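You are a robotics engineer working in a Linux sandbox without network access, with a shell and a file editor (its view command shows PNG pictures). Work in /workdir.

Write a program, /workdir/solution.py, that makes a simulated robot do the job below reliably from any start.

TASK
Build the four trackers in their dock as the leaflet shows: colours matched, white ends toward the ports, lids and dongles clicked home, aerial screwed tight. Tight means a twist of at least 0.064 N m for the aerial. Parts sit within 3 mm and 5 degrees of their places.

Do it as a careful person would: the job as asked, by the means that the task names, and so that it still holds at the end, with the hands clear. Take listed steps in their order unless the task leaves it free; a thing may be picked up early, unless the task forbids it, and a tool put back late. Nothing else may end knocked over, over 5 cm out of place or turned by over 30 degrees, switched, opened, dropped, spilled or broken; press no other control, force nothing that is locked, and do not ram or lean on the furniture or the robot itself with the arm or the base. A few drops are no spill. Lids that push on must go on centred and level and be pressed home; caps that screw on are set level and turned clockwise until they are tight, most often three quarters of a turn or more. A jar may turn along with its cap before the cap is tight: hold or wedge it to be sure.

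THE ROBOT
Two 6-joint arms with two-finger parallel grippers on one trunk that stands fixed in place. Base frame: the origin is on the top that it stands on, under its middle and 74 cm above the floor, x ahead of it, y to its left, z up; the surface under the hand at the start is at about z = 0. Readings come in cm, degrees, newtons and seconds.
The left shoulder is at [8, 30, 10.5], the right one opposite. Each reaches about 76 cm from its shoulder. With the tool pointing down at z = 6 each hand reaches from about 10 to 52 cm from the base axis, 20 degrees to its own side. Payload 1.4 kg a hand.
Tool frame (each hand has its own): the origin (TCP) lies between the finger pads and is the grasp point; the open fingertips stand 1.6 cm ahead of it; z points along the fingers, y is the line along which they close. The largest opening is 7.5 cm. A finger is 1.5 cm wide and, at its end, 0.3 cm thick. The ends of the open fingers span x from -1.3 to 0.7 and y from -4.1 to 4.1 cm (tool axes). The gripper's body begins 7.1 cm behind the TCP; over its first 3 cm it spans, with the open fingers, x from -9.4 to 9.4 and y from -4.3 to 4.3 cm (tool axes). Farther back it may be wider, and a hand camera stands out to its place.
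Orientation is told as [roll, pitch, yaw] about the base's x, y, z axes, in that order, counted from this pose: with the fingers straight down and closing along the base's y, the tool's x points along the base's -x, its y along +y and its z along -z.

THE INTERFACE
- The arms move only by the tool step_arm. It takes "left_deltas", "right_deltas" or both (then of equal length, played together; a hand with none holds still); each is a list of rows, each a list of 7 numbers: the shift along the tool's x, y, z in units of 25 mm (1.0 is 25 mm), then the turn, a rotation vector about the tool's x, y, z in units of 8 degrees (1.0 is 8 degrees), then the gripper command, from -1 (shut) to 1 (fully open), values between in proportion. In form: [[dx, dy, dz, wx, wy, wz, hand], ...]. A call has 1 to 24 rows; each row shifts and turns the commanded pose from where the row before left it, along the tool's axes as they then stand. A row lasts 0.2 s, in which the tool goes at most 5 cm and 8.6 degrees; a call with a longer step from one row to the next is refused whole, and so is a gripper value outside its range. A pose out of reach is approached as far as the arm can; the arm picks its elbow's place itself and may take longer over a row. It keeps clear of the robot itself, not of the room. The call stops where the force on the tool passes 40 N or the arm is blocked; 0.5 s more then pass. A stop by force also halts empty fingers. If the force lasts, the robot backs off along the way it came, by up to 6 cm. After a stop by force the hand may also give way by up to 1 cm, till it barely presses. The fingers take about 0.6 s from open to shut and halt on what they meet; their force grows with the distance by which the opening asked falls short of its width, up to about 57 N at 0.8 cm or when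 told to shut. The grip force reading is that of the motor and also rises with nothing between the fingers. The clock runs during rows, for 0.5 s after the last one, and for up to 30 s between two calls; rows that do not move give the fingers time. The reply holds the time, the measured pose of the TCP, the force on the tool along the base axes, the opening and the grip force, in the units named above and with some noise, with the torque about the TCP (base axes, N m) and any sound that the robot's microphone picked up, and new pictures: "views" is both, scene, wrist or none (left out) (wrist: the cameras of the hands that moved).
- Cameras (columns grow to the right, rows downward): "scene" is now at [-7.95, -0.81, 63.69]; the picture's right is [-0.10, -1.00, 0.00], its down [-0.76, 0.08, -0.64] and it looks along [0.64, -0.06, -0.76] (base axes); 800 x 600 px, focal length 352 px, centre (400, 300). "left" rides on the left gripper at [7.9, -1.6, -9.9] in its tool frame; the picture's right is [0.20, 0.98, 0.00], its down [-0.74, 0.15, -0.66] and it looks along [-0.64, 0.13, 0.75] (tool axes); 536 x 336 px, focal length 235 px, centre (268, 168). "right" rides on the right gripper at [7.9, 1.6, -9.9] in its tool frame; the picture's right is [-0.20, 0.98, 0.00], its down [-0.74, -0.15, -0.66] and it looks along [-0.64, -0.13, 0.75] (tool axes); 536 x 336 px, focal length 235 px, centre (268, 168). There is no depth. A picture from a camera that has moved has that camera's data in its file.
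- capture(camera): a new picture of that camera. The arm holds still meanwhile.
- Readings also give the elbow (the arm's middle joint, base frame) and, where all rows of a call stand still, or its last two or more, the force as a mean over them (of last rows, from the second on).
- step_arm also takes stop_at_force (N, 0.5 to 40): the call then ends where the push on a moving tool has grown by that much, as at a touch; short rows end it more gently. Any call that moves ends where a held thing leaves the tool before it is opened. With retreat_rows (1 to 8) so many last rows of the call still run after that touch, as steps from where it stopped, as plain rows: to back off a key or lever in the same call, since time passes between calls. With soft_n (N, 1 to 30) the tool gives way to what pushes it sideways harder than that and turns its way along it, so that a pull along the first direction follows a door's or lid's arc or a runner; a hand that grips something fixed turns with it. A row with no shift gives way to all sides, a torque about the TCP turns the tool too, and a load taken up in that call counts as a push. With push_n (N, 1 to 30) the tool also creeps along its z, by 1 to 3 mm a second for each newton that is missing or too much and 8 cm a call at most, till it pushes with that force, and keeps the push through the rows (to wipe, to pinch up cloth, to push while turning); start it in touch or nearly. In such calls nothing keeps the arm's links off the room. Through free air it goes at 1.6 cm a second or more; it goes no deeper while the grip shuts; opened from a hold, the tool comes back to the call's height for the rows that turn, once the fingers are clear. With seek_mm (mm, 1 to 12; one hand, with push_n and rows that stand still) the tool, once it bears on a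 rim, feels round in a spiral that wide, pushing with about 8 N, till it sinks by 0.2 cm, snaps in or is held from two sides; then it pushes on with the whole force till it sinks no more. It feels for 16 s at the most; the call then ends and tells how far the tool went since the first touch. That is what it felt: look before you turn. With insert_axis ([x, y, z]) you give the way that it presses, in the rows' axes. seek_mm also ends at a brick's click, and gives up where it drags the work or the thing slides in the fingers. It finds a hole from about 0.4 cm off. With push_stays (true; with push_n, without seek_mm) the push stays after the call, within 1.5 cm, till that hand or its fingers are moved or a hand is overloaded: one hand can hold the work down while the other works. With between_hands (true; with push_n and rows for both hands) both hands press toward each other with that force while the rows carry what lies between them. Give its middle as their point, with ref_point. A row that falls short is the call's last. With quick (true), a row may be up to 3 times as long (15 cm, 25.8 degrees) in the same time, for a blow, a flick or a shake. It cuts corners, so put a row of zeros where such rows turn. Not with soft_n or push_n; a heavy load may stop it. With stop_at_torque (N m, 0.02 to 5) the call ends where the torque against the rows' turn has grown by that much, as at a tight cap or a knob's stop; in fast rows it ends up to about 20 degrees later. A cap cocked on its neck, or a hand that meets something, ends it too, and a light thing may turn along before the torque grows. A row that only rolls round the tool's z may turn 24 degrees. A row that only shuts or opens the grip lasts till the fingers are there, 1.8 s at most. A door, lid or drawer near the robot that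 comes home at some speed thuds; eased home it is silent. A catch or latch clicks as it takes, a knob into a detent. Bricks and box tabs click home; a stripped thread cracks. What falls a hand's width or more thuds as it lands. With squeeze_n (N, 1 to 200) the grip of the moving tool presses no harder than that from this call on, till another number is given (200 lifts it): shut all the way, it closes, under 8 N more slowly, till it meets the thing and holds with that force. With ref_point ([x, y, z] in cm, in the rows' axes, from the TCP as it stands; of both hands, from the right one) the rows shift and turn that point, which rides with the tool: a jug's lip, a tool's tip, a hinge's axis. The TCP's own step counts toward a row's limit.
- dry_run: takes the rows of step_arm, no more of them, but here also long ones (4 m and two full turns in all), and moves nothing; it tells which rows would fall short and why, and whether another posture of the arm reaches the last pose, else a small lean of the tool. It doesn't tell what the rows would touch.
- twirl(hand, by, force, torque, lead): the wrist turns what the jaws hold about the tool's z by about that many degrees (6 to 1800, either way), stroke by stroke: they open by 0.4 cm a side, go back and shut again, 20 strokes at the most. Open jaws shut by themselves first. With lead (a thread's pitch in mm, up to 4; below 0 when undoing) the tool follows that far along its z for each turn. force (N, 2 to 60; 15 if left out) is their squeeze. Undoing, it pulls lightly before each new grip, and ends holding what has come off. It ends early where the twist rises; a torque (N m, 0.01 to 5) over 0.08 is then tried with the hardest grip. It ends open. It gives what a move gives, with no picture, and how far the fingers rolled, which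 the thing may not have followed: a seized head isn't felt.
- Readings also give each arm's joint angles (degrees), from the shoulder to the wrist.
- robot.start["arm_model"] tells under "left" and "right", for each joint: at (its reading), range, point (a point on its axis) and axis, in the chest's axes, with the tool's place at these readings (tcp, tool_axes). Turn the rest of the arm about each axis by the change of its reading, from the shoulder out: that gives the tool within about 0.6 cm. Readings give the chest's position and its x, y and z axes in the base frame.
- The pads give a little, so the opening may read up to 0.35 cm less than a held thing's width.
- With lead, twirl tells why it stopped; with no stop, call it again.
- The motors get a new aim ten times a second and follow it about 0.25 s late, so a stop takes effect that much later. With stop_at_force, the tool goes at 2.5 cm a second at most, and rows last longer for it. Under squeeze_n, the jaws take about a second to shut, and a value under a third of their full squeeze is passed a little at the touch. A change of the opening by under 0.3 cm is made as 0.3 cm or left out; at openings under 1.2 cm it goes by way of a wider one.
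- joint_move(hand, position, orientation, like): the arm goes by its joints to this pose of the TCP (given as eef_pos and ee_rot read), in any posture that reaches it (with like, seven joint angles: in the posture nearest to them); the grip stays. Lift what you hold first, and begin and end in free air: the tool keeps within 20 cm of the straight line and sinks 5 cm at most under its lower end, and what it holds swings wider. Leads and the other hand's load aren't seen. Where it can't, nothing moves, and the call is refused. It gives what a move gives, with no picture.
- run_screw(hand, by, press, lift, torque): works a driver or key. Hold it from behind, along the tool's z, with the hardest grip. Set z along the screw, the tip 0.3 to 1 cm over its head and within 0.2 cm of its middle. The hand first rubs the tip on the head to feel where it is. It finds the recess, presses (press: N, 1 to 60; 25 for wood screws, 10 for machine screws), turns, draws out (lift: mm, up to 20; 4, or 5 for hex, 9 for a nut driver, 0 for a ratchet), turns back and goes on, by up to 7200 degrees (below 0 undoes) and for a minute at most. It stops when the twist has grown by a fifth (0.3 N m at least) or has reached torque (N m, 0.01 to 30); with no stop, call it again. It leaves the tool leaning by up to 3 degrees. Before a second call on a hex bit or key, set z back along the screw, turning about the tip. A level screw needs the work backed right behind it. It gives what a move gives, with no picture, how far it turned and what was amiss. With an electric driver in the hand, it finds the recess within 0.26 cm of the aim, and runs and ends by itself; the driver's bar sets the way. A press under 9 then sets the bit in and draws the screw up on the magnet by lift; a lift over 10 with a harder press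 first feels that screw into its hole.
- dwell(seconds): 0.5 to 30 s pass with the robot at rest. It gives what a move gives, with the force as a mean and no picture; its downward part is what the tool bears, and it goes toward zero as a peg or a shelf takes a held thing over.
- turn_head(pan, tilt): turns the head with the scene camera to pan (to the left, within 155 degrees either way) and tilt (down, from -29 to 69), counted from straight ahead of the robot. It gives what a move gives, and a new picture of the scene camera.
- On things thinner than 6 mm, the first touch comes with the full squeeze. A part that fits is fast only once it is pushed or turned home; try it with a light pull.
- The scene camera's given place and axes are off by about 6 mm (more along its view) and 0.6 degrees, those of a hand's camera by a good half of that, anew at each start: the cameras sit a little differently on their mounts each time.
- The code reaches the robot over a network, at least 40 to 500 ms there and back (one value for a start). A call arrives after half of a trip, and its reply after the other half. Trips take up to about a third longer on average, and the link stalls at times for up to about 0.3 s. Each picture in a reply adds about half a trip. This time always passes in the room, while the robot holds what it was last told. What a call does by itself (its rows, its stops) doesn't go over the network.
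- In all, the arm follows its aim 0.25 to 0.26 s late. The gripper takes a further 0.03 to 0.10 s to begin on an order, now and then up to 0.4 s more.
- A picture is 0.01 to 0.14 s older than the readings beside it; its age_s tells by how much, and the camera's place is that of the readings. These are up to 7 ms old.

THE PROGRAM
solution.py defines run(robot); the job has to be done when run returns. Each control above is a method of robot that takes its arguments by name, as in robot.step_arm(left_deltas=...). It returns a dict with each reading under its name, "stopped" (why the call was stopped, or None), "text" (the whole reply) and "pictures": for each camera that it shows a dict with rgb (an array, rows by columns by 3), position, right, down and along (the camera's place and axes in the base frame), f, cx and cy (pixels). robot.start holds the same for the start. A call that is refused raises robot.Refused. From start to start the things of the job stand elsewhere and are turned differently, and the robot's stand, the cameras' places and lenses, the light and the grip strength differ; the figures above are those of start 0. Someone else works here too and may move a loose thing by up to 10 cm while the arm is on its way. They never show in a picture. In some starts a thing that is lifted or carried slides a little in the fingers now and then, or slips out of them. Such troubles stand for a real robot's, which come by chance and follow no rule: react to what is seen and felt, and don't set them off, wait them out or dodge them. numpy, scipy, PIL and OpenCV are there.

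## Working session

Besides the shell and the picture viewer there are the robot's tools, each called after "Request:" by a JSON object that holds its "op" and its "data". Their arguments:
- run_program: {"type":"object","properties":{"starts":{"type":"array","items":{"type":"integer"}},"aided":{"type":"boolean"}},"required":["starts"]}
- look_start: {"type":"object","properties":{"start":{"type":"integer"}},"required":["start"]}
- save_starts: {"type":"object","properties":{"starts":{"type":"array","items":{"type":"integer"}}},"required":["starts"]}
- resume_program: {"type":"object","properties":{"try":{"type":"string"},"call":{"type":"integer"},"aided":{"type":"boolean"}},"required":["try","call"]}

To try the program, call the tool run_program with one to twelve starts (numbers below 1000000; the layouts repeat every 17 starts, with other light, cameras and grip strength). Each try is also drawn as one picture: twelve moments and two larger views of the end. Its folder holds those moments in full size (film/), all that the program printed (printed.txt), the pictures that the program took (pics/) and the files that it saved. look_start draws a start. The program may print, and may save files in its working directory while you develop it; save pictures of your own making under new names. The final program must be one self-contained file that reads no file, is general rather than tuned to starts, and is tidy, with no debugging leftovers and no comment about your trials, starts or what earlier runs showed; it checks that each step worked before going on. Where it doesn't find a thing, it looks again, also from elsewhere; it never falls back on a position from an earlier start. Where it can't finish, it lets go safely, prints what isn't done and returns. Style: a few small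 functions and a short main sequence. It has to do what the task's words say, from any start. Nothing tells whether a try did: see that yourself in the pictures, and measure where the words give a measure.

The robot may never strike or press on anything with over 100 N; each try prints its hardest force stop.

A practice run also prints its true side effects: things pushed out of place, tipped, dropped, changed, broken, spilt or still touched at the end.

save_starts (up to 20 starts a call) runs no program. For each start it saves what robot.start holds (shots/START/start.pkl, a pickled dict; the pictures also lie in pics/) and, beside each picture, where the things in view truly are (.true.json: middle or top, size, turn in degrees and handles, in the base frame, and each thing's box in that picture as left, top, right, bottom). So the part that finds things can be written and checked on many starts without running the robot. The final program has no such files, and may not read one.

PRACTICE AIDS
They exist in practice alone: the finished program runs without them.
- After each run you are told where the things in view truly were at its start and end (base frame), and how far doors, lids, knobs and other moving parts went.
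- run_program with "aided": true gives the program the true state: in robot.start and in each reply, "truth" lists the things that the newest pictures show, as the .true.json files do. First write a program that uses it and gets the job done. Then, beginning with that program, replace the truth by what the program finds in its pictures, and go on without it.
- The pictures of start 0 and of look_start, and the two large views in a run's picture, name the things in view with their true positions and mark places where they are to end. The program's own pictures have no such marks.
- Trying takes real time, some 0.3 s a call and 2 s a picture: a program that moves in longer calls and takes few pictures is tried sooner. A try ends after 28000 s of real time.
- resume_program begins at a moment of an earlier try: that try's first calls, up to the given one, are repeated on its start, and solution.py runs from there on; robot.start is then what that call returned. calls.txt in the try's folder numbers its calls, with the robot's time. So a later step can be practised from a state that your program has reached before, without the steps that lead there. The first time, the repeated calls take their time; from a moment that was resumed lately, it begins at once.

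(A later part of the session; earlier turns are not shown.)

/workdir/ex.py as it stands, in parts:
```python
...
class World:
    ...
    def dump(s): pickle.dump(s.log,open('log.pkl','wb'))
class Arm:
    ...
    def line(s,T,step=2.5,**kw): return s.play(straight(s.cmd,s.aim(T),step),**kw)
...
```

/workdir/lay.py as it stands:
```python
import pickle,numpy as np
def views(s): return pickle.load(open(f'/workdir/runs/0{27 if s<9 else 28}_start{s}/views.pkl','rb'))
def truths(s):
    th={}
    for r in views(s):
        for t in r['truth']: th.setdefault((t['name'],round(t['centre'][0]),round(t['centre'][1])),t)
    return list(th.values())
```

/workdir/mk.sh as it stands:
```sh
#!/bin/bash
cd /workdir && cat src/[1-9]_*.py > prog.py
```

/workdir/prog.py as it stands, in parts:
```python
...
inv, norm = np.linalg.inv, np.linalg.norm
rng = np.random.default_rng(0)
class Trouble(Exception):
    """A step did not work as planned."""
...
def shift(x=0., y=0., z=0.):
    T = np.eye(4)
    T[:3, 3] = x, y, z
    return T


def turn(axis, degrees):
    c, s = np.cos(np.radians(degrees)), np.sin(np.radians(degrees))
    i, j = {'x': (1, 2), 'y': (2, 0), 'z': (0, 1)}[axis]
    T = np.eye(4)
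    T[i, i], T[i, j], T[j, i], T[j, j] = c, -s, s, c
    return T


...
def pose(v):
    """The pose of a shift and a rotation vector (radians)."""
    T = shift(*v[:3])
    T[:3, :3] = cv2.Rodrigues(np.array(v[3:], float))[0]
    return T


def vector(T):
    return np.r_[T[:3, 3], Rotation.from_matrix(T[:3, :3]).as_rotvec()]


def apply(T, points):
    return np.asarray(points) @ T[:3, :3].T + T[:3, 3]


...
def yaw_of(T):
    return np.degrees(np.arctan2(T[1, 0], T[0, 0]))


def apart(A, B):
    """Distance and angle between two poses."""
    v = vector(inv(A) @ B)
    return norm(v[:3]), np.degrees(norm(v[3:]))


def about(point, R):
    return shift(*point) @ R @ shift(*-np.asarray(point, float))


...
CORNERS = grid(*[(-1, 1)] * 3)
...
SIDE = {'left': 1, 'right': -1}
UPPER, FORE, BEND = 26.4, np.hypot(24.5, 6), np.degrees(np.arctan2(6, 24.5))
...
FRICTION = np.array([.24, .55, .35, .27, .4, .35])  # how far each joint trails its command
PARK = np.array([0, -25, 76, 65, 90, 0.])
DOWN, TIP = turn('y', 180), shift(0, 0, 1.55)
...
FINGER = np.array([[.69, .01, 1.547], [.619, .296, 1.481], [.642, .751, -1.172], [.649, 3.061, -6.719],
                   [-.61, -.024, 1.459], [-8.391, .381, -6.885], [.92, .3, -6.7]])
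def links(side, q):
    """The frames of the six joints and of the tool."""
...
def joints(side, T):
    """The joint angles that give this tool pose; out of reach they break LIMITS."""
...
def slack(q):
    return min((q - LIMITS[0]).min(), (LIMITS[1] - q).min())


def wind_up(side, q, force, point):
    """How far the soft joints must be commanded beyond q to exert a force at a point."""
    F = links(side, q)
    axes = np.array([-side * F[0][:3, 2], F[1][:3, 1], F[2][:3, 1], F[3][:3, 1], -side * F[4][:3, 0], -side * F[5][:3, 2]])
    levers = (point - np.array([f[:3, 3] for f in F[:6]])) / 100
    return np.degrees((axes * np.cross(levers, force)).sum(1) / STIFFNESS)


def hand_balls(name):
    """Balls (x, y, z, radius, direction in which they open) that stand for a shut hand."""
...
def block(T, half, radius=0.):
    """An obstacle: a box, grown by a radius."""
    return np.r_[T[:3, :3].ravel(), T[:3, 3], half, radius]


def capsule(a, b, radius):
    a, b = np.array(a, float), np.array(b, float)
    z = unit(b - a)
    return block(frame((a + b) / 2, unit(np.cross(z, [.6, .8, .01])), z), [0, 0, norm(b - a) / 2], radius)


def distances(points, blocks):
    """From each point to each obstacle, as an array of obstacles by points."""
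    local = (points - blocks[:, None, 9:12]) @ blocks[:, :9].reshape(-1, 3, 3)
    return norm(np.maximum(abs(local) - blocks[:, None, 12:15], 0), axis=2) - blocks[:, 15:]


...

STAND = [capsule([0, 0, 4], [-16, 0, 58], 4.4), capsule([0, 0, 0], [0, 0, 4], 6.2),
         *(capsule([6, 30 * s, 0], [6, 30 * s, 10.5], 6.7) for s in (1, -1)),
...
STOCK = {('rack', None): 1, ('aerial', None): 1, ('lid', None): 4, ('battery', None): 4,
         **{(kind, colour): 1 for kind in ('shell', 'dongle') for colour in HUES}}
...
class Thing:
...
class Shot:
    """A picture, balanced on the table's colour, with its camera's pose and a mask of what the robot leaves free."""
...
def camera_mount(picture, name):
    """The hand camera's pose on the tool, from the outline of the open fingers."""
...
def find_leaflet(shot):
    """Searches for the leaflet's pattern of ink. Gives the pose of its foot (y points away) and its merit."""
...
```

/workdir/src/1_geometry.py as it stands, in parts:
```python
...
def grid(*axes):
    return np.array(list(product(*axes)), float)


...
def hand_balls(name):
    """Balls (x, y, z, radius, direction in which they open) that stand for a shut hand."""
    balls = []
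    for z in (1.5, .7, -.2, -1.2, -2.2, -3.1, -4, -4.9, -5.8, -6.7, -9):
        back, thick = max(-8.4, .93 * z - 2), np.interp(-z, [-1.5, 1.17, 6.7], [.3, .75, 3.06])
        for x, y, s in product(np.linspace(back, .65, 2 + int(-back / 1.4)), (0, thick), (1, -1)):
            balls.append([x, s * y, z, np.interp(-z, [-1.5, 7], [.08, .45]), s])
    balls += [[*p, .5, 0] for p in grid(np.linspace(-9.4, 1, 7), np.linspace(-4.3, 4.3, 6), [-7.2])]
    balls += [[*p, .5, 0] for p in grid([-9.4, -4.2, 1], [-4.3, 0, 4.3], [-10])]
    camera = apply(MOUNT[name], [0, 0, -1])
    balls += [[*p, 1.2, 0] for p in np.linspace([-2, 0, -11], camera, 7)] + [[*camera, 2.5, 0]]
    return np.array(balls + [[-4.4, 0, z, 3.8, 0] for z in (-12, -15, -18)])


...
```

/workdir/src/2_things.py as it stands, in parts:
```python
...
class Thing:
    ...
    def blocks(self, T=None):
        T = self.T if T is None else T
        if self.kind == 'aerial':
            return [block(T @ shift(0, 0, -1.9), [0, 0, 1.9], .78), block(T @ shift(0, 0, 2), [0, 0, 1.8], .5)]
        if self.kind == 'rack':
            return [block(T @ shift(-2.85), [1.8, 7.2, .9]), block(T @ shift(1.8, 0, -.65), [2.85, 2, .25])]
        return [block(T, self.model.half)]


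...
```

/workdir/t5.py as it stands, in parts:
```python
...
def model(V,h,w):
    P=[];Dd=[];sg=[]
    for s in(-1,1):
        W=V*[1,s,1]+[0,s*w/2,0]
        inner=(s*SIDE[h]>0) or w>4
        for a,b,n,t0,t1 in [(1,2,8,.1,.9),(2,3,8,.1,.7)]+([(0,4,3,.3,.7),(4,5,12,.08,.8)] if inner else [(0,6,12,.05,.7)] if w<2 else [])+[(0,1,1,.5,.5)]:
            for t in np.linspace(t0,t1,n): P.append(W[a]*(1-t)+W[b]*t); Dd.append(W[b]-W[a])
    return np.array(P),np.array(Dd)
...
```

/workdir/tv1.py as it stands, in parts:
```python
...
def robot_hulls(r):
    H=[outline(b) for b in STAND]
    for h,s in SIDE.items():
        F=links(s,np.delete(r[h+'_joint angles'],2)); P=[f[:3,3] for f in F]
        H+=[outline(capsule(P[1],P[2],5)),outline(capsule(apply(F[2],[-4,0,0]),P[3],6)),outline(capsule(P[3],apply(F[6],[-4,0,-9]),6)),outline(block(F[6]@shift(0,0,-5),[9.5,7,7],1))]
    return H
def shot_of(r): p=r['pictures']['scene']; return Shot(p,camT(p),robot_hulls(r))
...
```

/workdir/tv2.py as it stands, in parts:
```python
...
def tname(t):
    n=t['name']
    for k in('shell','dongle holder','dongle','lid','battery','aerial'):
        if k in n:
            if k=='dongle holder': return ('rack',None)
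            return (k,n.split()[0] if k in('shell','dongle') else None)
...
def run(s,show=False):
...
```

```bash
cd /workdir; export OMP_NUM_THREADS=1; cat > src/4_arm.py <<'E'
# ---------------------------------------------------------------- An arm

class Arm:
    """One arm, commanded in the joint angles that it reads; `tool` and `solve` link these to its true poses."""

    def __init__(self, cell, name):
        self.cell, self.name, self.side, self.balls = cell, name, SIDE[name], hand_balls(name)
        self.mount = camera_mount(cell.reply['pictures'][name], name)[0]
        self.command, self.opening, self.held = self.reading(), 7.5, None
        self.assume(np.zeros(18))

    def assume(self, error):
        """Takes it that the base, the joints' zeros and the hand are off by this much."""
        self.base, self.zeros, self.flange = about([6, 30 * self.side, 10.5], pose(error[:6])), error[6:12], pose(error[12:])

    def read(self, what):
        return self.cell.reply[f'{self.name}_{what}']

    def reading(self):
        roll, pitch, yaw = self.read('ee_rot')
        return joints(self.side, shift(*self.read('eef_pos')) @ turn('z', yaw) @ turn('y', pitch) @ turn('x', roll) @ DOWN)

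    def frames(self, q):
        F = self.base @ np.array(links(self.side, q + self.zeros))
        F[6] = F[6] @ self.flange
        return F

    def tool(self, q=None):
        return self.frames(self.reading() if q is None else q)[6]

    def solve(self, T, force=None, point=None):
        """The joint angles for a true tool pose, at which the tool is to exert a force at a point."""
        q = joints(self.side, inv(self.base) @ T @ inv(self.flange)) - self.zeros
        return q if force is None else q + wind_up(self.side, q, force, point)

    def limbs(self):
        """The arm as obstacles."""
        F = self.frames(self.reading())
        return [capsule(F[1, :3, 3], F[2, :3, 3], 5), capsule(apply(F[2], [-4, 0, 0]), F[3, :3, 3], 6),
                capsule(F[3, :3, 3], apply(F[6], [-4, 0, -9]), 6), block(F[6] @ shift(0, 0, -5), [9.5, 7, 7], 1)]

    def clearance(self, q, blocks, opening, load=(), floor=0.):
        """The least gap that the arm, with points of a load, keeps from obstacles, the table and its own shoulder."""
        F = self.frames(q)
        hand = apply(F[6], np.vstack([self.balls[:, :3] + self.balls[:, 4:] * [0, opening / 2, 0], *load]))
        radii = np.r_[self.balls[:, 3], np.zeros(len(load))]
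        shoulder = np.array([FOOT[self.name], block(F[1] @ shift(z=UPPER / 2), [0, 0, UPPER / 2], 4.7)])
        near = blocks[distances(apply(F[6], [[0, 0, -7]]), blocks)[:, 0] < 21]
        limb = np.vstack([np.linspace(apply(F[2], [-4, 0, 0]), F[3, :3, 3], 5), F[[2, 4], :3, 3]])
        gaps = distances(hand, np.vstack([shoulder, near])).min(0)
        return min((np.minimum(gaps, hand[:, 2] - floor) - radii).min(), distances(limb, blocks).min() - 4.5)

    # Moving

    def play(self, *legs, look=False, **options):
        """Runs straight in the joints through legs, each its end and its least number of rows."""
        rows = []
        for end, least in legs:
            path = [links(self.side, q)[6] for q in np.linspace(self.command, end, 9)]
            pace = np.max([apart(a, b) for a, b in zip(path, path[1:])], axis=0) * 8 / [3.2, 7]
            path = [links(self.side, q)[6] for q in np.linspace(self.command, end, max(least, int(pace.max()) + 1) + 1)]
            steps = [vector(inv(a) @ b) / ([2.5] * 3 + [np.radians(8)] * 3) for a, b in zip(path, path[1:])]
            rows += [[*step.tolist(), self.opening / 3.75 - 1] for step in steps]
            self.command = end
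        while rows:
            views = {'views': 'wrist'} if look and len(rows) <= 24 else {}
            reply = self.cell.call('step_arm', **{f'{self.name}_deltas': rows[:24]}, **views, **options)
            if reply['stopped'] or 'out of reach' in reply['text']:
                self.command = self.reading()
                raise Trouble(f"the {self.name} arm stopped: {reply['stopped'] or 'out of reach'}")
            rows = rows[24:]
        return self.shot() if look else None

    def grip(self, opening, **options):
        self.opening = min(opening, 7.5)
        return self.play((self.command, 1), **options)

    def anchor(self):
        """Makes the robot's commanded pose agree with `command` again."""
        self.command = self.reading()
        self.cell.call('joint_move', hand=self.name, position=self.read('eef_pos'), orientation=self.read('ee_rot'),
                       like=self.read('joint angles'))

    def route(self, goal, opening, margin):
        """Joint angles that lead to the goal clear of everything, on as low a way as is found."""
        blocks, opening = self.cell.obstacles(self), max(opening, self.opening)
        load = apply(self.held.T, CORNERS * self.held.model.half) if self.held else ()
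        ends = np.array([self.command, goal])
        gap = lambda q: self.clearance(q, blocks, opening, load, 1.5)
        least = np.array([gap(q) for q in ends]) - .1

        def clear(a, b):
            path = np.linspace(a, b, int(abs(b - a) @ [.45, .4, .35, .2, .15, .1]) + 2)
            return all(gap(q) > min(margin, *(least + .04 * abs(q - ends).max(1))) for q in rng.permutation(path))

        lifted = [[self.solve(shift(z=z) @ self.tool(q)) for q in ends] for z in (3, 6, 10)]
        raised = [ends - [0, angle, 0, 0, 0, 0] for angle in (12, 25, 40)]
        folded = [np.c_[ends[:, :1], [PARK[1:]] * 2]]
        choices = [[], *([np.mean(pair, 0)] for pair in lifted), *lifted, *raised, *folded]
        choices += [np.array(pair) + rng.normal(0, [25, 15, 20, 25, 25, 30], (2, 6)) for pair in (raised + folded) * 60]
        for vias in choices:
            path = [self.command, *vias, goal]
            if all(slack(q) > 0 for q in vias) and all(clear(a, b) for a, b in zip(path, path[1:])):
                return path[1:]
        raise Trouble(f'the {self.name} arm found no clear way')

    def travel(self, goal, opening=None, margin=1.5, look=False):
        opening = self.opening if opening is None else min(opening, 7.5)
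        path = self.route(goal, opening, margin)
        self.opening = opening
        return self.play(*((q, 2) for q in path), look=look)

    def descent(self, T, lag=None):
        """Legs that come down on a pose always in the same way, so that the joints trail by a known lag; and that lag."""
        aside, q = np.array([1.5, 0, 0, 0, 1.5, 1.5]), self.solve(T)
        if lag is None:
            lag = np.clip((q - self.solve(shift(z=1) @ T) - aside) / 2, -FRICTION, FRICTION)
        above = [self.solve(shift(z=z) @ T) + lag for z in (1.5, .6)]
        return [(above[0] + aside, 2), (above[1], 3), (q + lag, 2)], lag

    def hover(self, T, lag=None):
        """Comes down to a pose in free air; gives the picture from there and a better lag."""
        legs, lag = self.descent(T, lag)
        return self.play(*legs, look=True), lag + .6 * (self.solve(T) - self.reading())

    def rise(self, height, look=False):
        T = self.tool(self.command)
        return self.play(*((self.solve(shift(z=z) @ T), 2) for z in (min(1, height / 2), height)), look=look)

    def shot(self):
        tool, width = self.tool(), self.read('width')
        hand = [(FINGER[part] + [0, width / 2, 0]) * [1, s, 1] for s in (-1, 1) for part in ([0, 1, 2, 4, 5, 6], [2, 3, 5, 6])]
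        hand.append([[x, y, z] for x, z in ((1, -6.5), (0, -14)) for y in (-6.5, 6.5)])
        return Shot(self.cell.reply['pictures'][self.name], tool @ self.mount, [apply(tool, part) for part in hand])


E
python3 - <<'E'
p='src/1_geometry.py'; s=open(p).read()
a=s.index("STAND = [")
s=s[:a]+'''FOOT = {name: capsule([6, 30 * side, 0], [6, 30 * side, 10.5], 6.7) for name, side in SIDE.items()}
STAND = [capsule([0, 0, 4], [-16, 0, 58], 4.4), capsule([0, 0, 0], [0, 0, 4], 6.2),
         *(block(shift(6, 30 * side, .4), [3.8, 10.2, .5]) for side in (1, -1))]


'''
open(p,'w').write(s)
s=open('tv1.py').read().replace("for b in STAND]","for b in STAND+list(FOOT.values())]"); open('tv1.py','w').write(s)
E
./mk.sh
cat > fake.py <<'E'
"""offline layouts for the planner"""
import pickle,os
from prog import *
from lay import *
from tv2 import tname
import tv2
def layout(s):
    f=f'/workdir/v/lay{s}.pkl'
    if not os.path.exists(f):
        from tv1 import shot_of
        keep=tv2.run(s); th=truths(s); out=[]
        for t in th:
            n=tname(t)
            if n:
                T=shift(*t['centre'])@turn('z',t['yaw'])
                if n[0]=='dongle': T=T@(turn('x',90) if t['centre'][2]<.8 else turn('x',90)@turn('z',90))
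                out.append((n,T))
        for k in keep:
            if k.quality>.6 and sum(n==k.name for n,_ in out)<STOCK[k.name] and all(norm(T[:2,3]-k.T[:2,3])>3.5 or n!=k.name for n,T in out): out.append((k.name,k.T))
        d=[t for t in th if 'dock' in t['name']][0]; W=shift(*d['centre'][:2],2.5)@turn('z',d['yaw'])
        l=[t for t in th if t['name']=='leaflet']
        if l: L=shift(*l[0]['centre'][:2])@turn('z',l[0]['yaw'])@shift(0,-9.65)
        else: L=max([find_leaflet(shot_of(views(s)[i])) for i in(4,5,6)],key=lambda x:x[1])[0]
        pickle.dump((W,L,out),open(f,'wb'))
    return pickle.load(open(f,'rb'))
if __name__=='__main__':
    for s in range(17):
        W,L,out=layout(s); print(s,len(out),W[:2,3],round(yaw_of(W)),L[:2,3].round(),round(yaw_of(L)))
E
python3 fake.py | grep -v " of "
```

```text
0 18 [ 28.6 -16.1] -172 [ 51. -13.] -87
1 18 [22.2 -8.9] 170 [51. -2.] -90
2 18 [37.2 30.4] -93 [52. 15.] -86
3 18 [23.  -9.8] 50 [47.  1.] -43
4 18 [ 31.4 -15.8] -86 [ 52. -20.] -90
5 17 [ 37.5 -19.6] -77 [ 49. -22.] -91
6 18 [ 32.5 -21.6] -92 [ 52. -20.] -90
7 18 [ 31.2 -10.2] 137 [48.  1.] -43
8 18 [ 31.3 -23.3] -91 [ 51. -20.] -88
9 18 [25.3 -9.5] -4 [ 52. -10.] -89
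10 17 [ 35.5 -23.3] -91 [ 52. -20.] -90
11 18 [27.5 25. ] -5 [52. 18.] -91
12 18 [ 31.1 -27. ] -174 [ 51. -17.] -90
13 18 [ 17.9 -14.5] -180 [ 52. -23.] -89
14 18 [ 39.  -14.9] -101 [ 53. -21.] -88
15 18 [ 22.5 -23.9] 107 [ 51. -21.] -94
16 18 [ 33. -20.] -90 [ 52. -20.] -90
```

```bash
cd /workdir; export OMP_NUM_THREADS=1; cat > tp1.py <<'E'
import sys,time
from fake import *
class FArm(Arm):
    def __init__(s,cell,name):
        s.cell,s.name,s.side,s.balls=cell,name,SIDE[name],hand_balls(name); s.command,s.opening,s.held=PARK.copy(),7.5,None; s.assume(np.zeros(18))
    def reading(s): return s.command
def blocks_of(W,L,things):
    return np.array(STAND+[block(W@shift(z=-1.25),[14.46,6.485,1.25]),block(L@BOARD@shift(0,15.3,-3),[21,15.3,3]),block(L@shift(0,31),[150,10,90])]+[b for t in things for b in t.blocks()])
def ok(arm,tool,blocks,op,high=5):
    qs=[arm.solve(shift(z=z)@tool) for z in(0,.7,2.5,high)]
    sl=min(map(slack,qs))
    if sl<3: return None
    if arm.clearance(qs[0],blocks,op)<-.02: return None
    c=min(arm.clearance(q,blocks,op) for q in qs[1:])
    return (sl,c) if c>.15 else None
arms=[FArm(None,n) for n in SIDE]
if __name__=='__main__':
  for s in range(17):
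    W,L,out=layout(s)
    th=[Thing(('aerial',None),W@shift(0,4.4,4.3))]+[Thing(('lid',None),W@shift(x,-2.2,1.8)) for x in BAYS.values()]+[Thing(('shell','red'),W@shift(x,-2.2,.43)) for x in BAYS.values()]
    B=blocks_of(W,L,th); line=[]
    for c,x in BAYS.items():
        r={}
        for a in arms:
            for yaw in(90,270):
                for t in range(-65,66,5):
                    tool=W@shift(x,4.4,1.3+1.1)@turn('z',yaw)@DOWN@turn('y',t)@inv(TIP)
                    k=ok(a,tool,B,2.6,4)
                    if k: r.setdefault((a.name[0],yaw),[]).append(t)
        big=[(k,[t for t in v if abs(t)>=55]) for k,v in r.items()]
        camup=[k[0]+str(k[1]) for k,v in big if any(t<0 for t in v)]; camdn=[k[0]+str(k[1]) for k,v in big if any(t>0 for t in v)]
        line.append('%s min%d -:%s +:%s'%(c[0],min([abs(t) for v in r.values() for t in v],default=99),','.join(camup),','.join(camdn)))
    print(s,round(yaw_of(W)),' | '.join(line))
  print((DOWN@turn('y',30)@MOUNT['left'])[:3,3])
E
python3 tp1.py
```

```text
0 -172 r min0 -:l90,r270 +:r90 | y min20 -:l90,r270 +:r90 | g min20 -:l90 +:r90 | b min0 -:l90 +:r90
1 170 r min0 -:l90,r270 +:r90 | y min30 -:l90,r270 +:r90 | g min20 -:l90 +: | b min0 -:l90 +:
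2 -93 r min0 -:l90 +: | y min45 -:l90 +: | g min45 -:l90 +: | b min0 -:l90 +:
3 50 r min0 -: +: | y min20 -: +: | g min20 -:l270 +: | b min0 -:l270 +:
4 -86 r min0 -:l90,r90 +: | y min20 -:l90,r90 +: | g min45 -:l90,r90 +: | b min0 -:r90 +:
5 -77 r min0 -:l90,r90 +: | y min45 -:r90 +: | g min45 -:r90 +: | b min0 -:r90 +:
6 -92 r min0 -:l90,r90 +: | y min45 -:l90,r90 +: | g min45 -:r90 +: | b min0 -:r90 +:
7 137 r min0 -:r270 +: | y min35 -:l90,r270 +: | g min20 -:l90,r270 +: | b min0 -:l90,r270 +:
8 -91 r min0 -:l90,r90 +: | y min45 -:l90,r90 +: | g min45 -:r90 +: | b min0 -:r90 +:
9 -4 r min0 -:l270,r90 +: | y min45 -:l270,r90 +: | g min45 -:l270,r90 +: | b min0 -:l270,r90 +:
10 -91 r min0 -:l90,r90 +: | y min45 -:l90,r90 +: | g min45 -:r90 +: | b min0 -:r90 +:
11 -5 r min0 -:r90 +: | y min20 -:r90 +: | g min20 -:r90 +: | b min0 -:r90 +:
12 -174 r min0 -: +: | y min20 -:l90 +: | g min20 -:l90 +: | b min0 -:l90 +:
13 -180 r min0 -:l90,r270 +:r90 | y min20 -:l90,r270 +:r90 | g min20 -:l90 +: | b min15 -: +:
14 -101 r min15 -:l90,r90 +: | y min45 -:l90,r90 +: | g min45 -:l90,r90 +: | b min0 -:r90 +:
15 107 r min0 -: +: | y min99 -: +: | g min20 -: +: | b min0 -:r270 +:
16 -90 r min0 -:l90,r90 +: | y min30 -:l90,r90 +: | g min45 -:r90 +: | b min0 -:r90 +:
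[-1.913 -1.655 12.547]
```

```bash
cd /workdir; export OMP_NUM_THREADS=1
python3 - <<'E'
p='src/1_geometry.py'; s=open(p).read()
a=s.index("    for z in (1.5, .7,"); b=s.index("    balls += [[*p, .5, 0] for p in grid(np.linspace(-9.4")
s=s[:a]+'''    for z in (1.45, .7, -.2, -1.2, -2.2, -3.1, -4, -4.9, -5.8, -6.7, -9):
        back, thick = max(-8.4, .93 * z - 2), np.interp(-z, [-1.5, 1.17, 6.7], [.3, .75, 3.06])
        r = np.interp(-z, [-1.5, 7], [.1, .45])
        for x, y, s in product(np.linspace(back + r, .7 - r, 3 + int(-back / 1.4)), (r, thick - r), (1, -1)):
            balls.append([x, s * y, z, r, s])
'''+s[b:]
open(p,'w').write(s)
p='src/2_things.py'; s=open(p).read()
s=s.replace("block(T @ shift(0, 0, 2), [0, 0, 1.8], .5)]","block(T @ shift(0, 0, 2), [0, 0, 1.8], .46)]")
open(p,'w').write(s)
s=open('tp1.py').read().replace("1.3+1.1)","1.3+.6+1.25)").replace("B,2.6,4","B,2.1,4").replace("4.4,4.3)","4.4,4.25)")
s=s.replace("""        line.append('%s min%d -:%s +:%s'%(c[0],min([abs(t) for v in r.values() for t in v],default=99),','.join(camup),','.join(camdn)))""","""        line.append(c[0]+' '+' '.join('%s%d[%d,%d]'%(k[0],k[1]//180,min(v),max(v)) for k,v in r.items() if min(map(abs,v))<=25))""").replace("range(-65,66,5)","range(-25,26,5)")
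open('tp1.py','w').write(s)
E
./mk.sh; python3 tp1.py
```

```text
0 -172 r r0[-25,25] r1[-25,25] | y r0[-25,25] r1[-25,25] | g r0[-20,25] r1[-25,25] | b l0[-25,-25] r0[-10,25] r1[-25,25]
1 170 r l0[-25,-25] r0[15,25] r1[-25,15] | y l0[-25,-15] r1[-25,15] | g l0[-25,-10] r1[-25,15] | b l0[-25,-5] r1[-10,15]
2 -93 r l0[-25,0] | y l0[-25,0] | g l0[-25,0] | b l0[-25,0]
3 50 r l1[-25,-10] r0[-25,25] r1[-20,25] | y l1[-25,-5] r0[-25,25] r1[-25,25] | g l1[-25,0] r0[-25,25] r1[-25,25] | b l1[-25,0] r0[-25,25] r1[-25,25]
4 -86 r l0[-25,-15] l1[20,25] r0[-25,0] | y l1[15,25] r0[-25,5] | g r0[-25,5] | b r0[-25,5]
5 -77 r l1[20,25] r0[-25,-5] | y r0[-25,0] | g r0[-25,0] | b r0[-25,0]
6 -92 r r0[-25,0] | y r0[-25,5] | g r0[-25,5] | b r0[-25,5]
7 137 r r1[-25,5] | y r1[-25,10] | g l0[-25,-15] l1[5,25] r1[-25,10] | b l0[-25,0] l1[-10,25] r1[-25,10]
8 -91 r r0[-25,5] | y r0[-25,5] | g r0[-25,5] | b r0[-25,5]
9 -4 r l1[-25,0] r0[-25,10] | y l1[-25,0] r0[-25,10] | g l1[-25,-5] r0[-25,5] | b l1[-25,-15] r0[-25,0]
10 -91 r r0[-25,0] | y r0[-25,0] | g r0[-25,5] | b r0[-25,5]
11 -5 r l0[-15,25] l1[-5,25] | y l0[-25,25] l1[-25,25] | g l0[-25,25] l1[-25,25] | b l0[-25,25] l1[-25,25]
12 -174 r r0[-25,25] r1[-25,25] | y r0[-25,25] r1[-25,25] | g r0[-25,25] r1[-25,25] | b r0[-25,25] r1[-15,25]
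13 -180 r r0[-10,25] r1[-25,25] | y l0[-25,-20] r0[0,25] r1[-25,25] | g l0[-25,-20] r1[-5,20] | b l0[-25,-15]
14 -101 r l0[-25,-25] r0[-25,-15] | y r0[-25,-5] | g r0[-25,0] | b r0[-25,0]
15 107 r r1[-15,20] | y  | g r1[-5,15] | b r0[15,20] r1[-25,20]
16 -90 r l0[-25,-25] r0[-25,0] | y r0[-25,5] | g r0[-25,5] | b r0[-25,5]
[-1.913 -1.655 12.547]
```

```bash
cd /workdir; export OMP_NUM_THREADS=1; cat > tp2.py <<'E'
from tp1 import *
for s,c in((15,'yellow'),(15,'green'),(13,'blue'),(13,'green'),(14,'red')):
    W,L,out=layout(s); x=BAYS[c]
    th=[Thing(('aerial',None),W@shift(0,4.4,4.25))]+[Thing(('lid',None),W@shift(x,-2.2,1.8)) for x in BAYS.values()]
    B=blocks_of(W,L,th); print(s,c,(W@shift(x,4.4))[:2,3])
    for a in arms:
        for yaw in(0,90,180,270):
            o=[]
            for t in range(-60,61,10):
                tool=W@shift(x,4.4,1.3+.6+1.25)@turn('z',yaw)@DOWN@turn('y',t)@inv(TIP)
                q=a.solve(tool); sl=min(slack(q),slack(a.solve(shift(z=3)@tool)))
                if sl>-3: o.append('%d:%.0f/%.1f'%(t,sl,min(a.clearance(q,B,2.1),a.clearance(a.solve(shift(z=3)@tool),B,2.1))))
            if o: print('  ',a.name,yaw,*o)
E
python3 tp2.py; python3 -c "
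import pickle
m=pickle.load(open('shots/0/start.pkl','rb'))['arm_model']['right']
for j in m['joints'] if 'joints' in m else m: print(j)
" | cut -c1-200
```

```text
15 yellow [ 19.316 -28.534]
   left 180 -60:67/-0.7 -50:50/0.6 -40:25/0.6
   right 0 -20:3/1.1 -10:7/0.7 0:9/0.6 10:9/0.6 20:9/0.4 30:8/0.3 40:6/0.3 50:5/-0.5 60:4/-0.5
   right 90 30:-3/-6.5 60:-1/-7.9
   right 180 -40:-2/0.6 -30:4/0.6 -20:8/1.1 -10:11/1.8 0:11/2.2 10:10/2.3 20:8/2.3 30:6/2.3 40:4/1.4 50:1/0.3 60:-2/-0.1
   right 270 -50:9/-7.3 -40:19/-7.7 -30:24/-7.5 -20:21/-5.3 -10:18/-3.6 0:14/-2.1 10:9/-0.9 20:5/-0.0 30:0/0.6
15 green [ 17.269 -21.839]
   left 180 -60:62/1.8 -50:74/2.3 -40:57/2.3 -30:36/1.8
   right 0 -40:2/0.6 -30:8/0.6 -20:11/1.1 -10:13/1.8 0:12/2.2 10:10/2.3 20:8/2.3 30:5/2.3 40:3/1.4 50:-1/0.3
   right 90 30:2/-6.5 60:3/-6.3
   right 180 -20:-0/1.1 -10:6/0.7 0:9/0.6 10:10/0.6 20:9/0.4 30:9/0.3 40:8/0.3 50:7/-0.5 60:6/-0.5
   right 270 -50:18/-3.1 -40:23/-2.8 -30:24/-2.7 -20:22/-1.8 -10:18/-0.3 0:14/0.3 10:10/0.4 20:5/0.9 30:0/1.2
13 blue [  7.4 -18.9]
   left 90 -60:51/-1.8 -50:63/-1.2 -40:61/0.3 -30:43/2.4 -20:23/2.9
   right 0 -20:1/1.1 -10:4/0.8 0:6/0.7 10:6/0.6 20:6/0.6 30:5/0.6 40:4/0.8 50:3/0.1 60:2/-0.9
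   right 90 60:-0/-7.3
   right 180 -30:-1/0.6 -20:4/0.6 -10:7/0.6 0:8/0.6 10:7/0.9 20:6/0.2 30:5/0.0 40:3/-1.2 50:1/-1.5 60:-1/-0.8
   right 270 -40:11/-6.3 -30:19/-6.5 -20:17/-6.3 -10:15/-4.8 0:12/-3.5 10:8/-2.3 20:5/-1.3 30:1/-0.6 40:-3/-0.0
13 green [ 14.4 -18.9]
   left 90 -60:53/1.3 -50:65/0.9 -40:60/0.8 -30:42/0.5 -20:21/0.4
   right 0 0:7/0.7 10:9/0.1 20:9/-0.3 30:8/-0.4 40:8/-0.4 50:8/-0.4 60:9/-0.4
   right 90 10:4/-2.6 20:8/-3.0 30:6/-3.1 40:5/-3.1 50:6/-3.1 60:9/-3.1
   right 180 -50:1/-0.3 -40:9/-0.0 -30:14/0.6 -20:16/1.1 -10:15/0.7 0:13/0.6 10:10/0.6 20:7/0.4 30:3/0.3 40:-0/0.3
   right 270 -50:7/-2.4 -40:16/-1.8 -30:19/-2.0 -20:19/-1.5 -10:17/-0.4 0:14/0.2 10:10/0.4 20:6/0.9 30:2/1.1 40:-3/0.7
14 red [45.323 -5.432]
   left 0 -60:24/1.8 -50:31/2.3 -40:19/2.3
   left 90 -60:46/1.7 -50:52/2.2 -40:48/2.5 -30:29/2.8
   left 180 20:6/2.3 30:8/2.3 40:9/2.1 50:8/2.0 60:6/1.4
   right 90 -60:33/1.7 -50:42/2.2 -40:46/2.5 -30:33/2.8 -20:20/2.9 -10:3/3.0
   right 180 -60:30/-1.0 -50:39/-0.1 -40:43/0.6 -30:31/0.9 -20:18/1.5 -10:3/2.3
at
range
point
axis
slides
tcp
tool_axes
```

```bash
cd /workdir; cut -c1-260 runs/018_start1/printed.txt | grep -v "^ \|pick" | head -20; grep -h "snap" runs/0{15,24,25,26}_start1/o.txt | cut -c1-300 | head -4; python3 - <<'E'
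import pickle
r=pickle.load(open('/workdir/runs/027_start1/views.pkl','rb'))[3]
print({k:(v if k not in('pictures','truth','text') else 0) for k,v in r.items()})
print({k:v for k,v in r['pictures']['scene'].items() if k!='rgb'})
E
```

```text
20 [0.2, 2.2, 20.8] 3.32 ('tracker lid', [-3.48, -2.14], 4.3, 0, 0, [3.6, 5.0]) [22.2, -8.9, 1.8] ['heard: snap'] ['stopped', 'text', 'heard', 'truth', 'pictures']
12 mm [0.2, -2.7, -10.8] deg [-0.4, -0.2, -0.2] [-0.6, 1.2, 13.6] ([10.38, 4.47], 3.8, 180, 1, [1.6, 6.0]) ['heard: snap']
{'stopped': None, 'text': 0, 'time': 20.1, 'left_eef_pos': [22.92, 29.96, 53.71], 'left_ee_rot': [-180.0, -84.9, 179.9], 'left_force': [-0.5, 0.0, 0.1], 'left_moment': [-0.02, -0.04, 0.0], 'left_width': 7.5, 'left_grip_force': 0.1, 'left_joint angles': [-15.3, -37.1, 0.0, 65.9, 55.9, 74.6, 1.4], 'left_elbow': [-7.4, 26.3, 31.58], 'right_eef_pos': [-5.08, -29.92, 80.41], 'right_ee_rot': [-179.9, -4.8, -179.7], 'right_force': [-0.6, -0.4, 0.0], 'right_moment': [-0.02, -0.01, -0.03], 'right_width': 7.5, 'right_grip_force': 0.1, 'right_joint angles': [0.0, -35.7, 0.0, 40.2, 0.3, 89.8, 0.3], 'right_elbow': [-7.39, -29.98, 31.91], 'chest position': [-0.01, -0.0, 10.48], 'chest axes': [[1.0, 0.0, 0.0], [0.0, 1.0, 0.0], [0.0, 0.0, 1.0]], 'head pan, tilt': [-100.0, 68.7], 'truth': 0, 'pictures': 0}
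{'position': array([-17.01,  -5.72,  61.38]), 'right': array([-0.9849,  0.1734,  0.    ]), 'down': array([ 0.1616,  0.9176, -0.3632]), 'along': array([-0.063 , -0.3577, -0.9317]), 'f': 393.2, 'cx': 400.0, 'cy': 300.0, 'age_s': 0.032}
```

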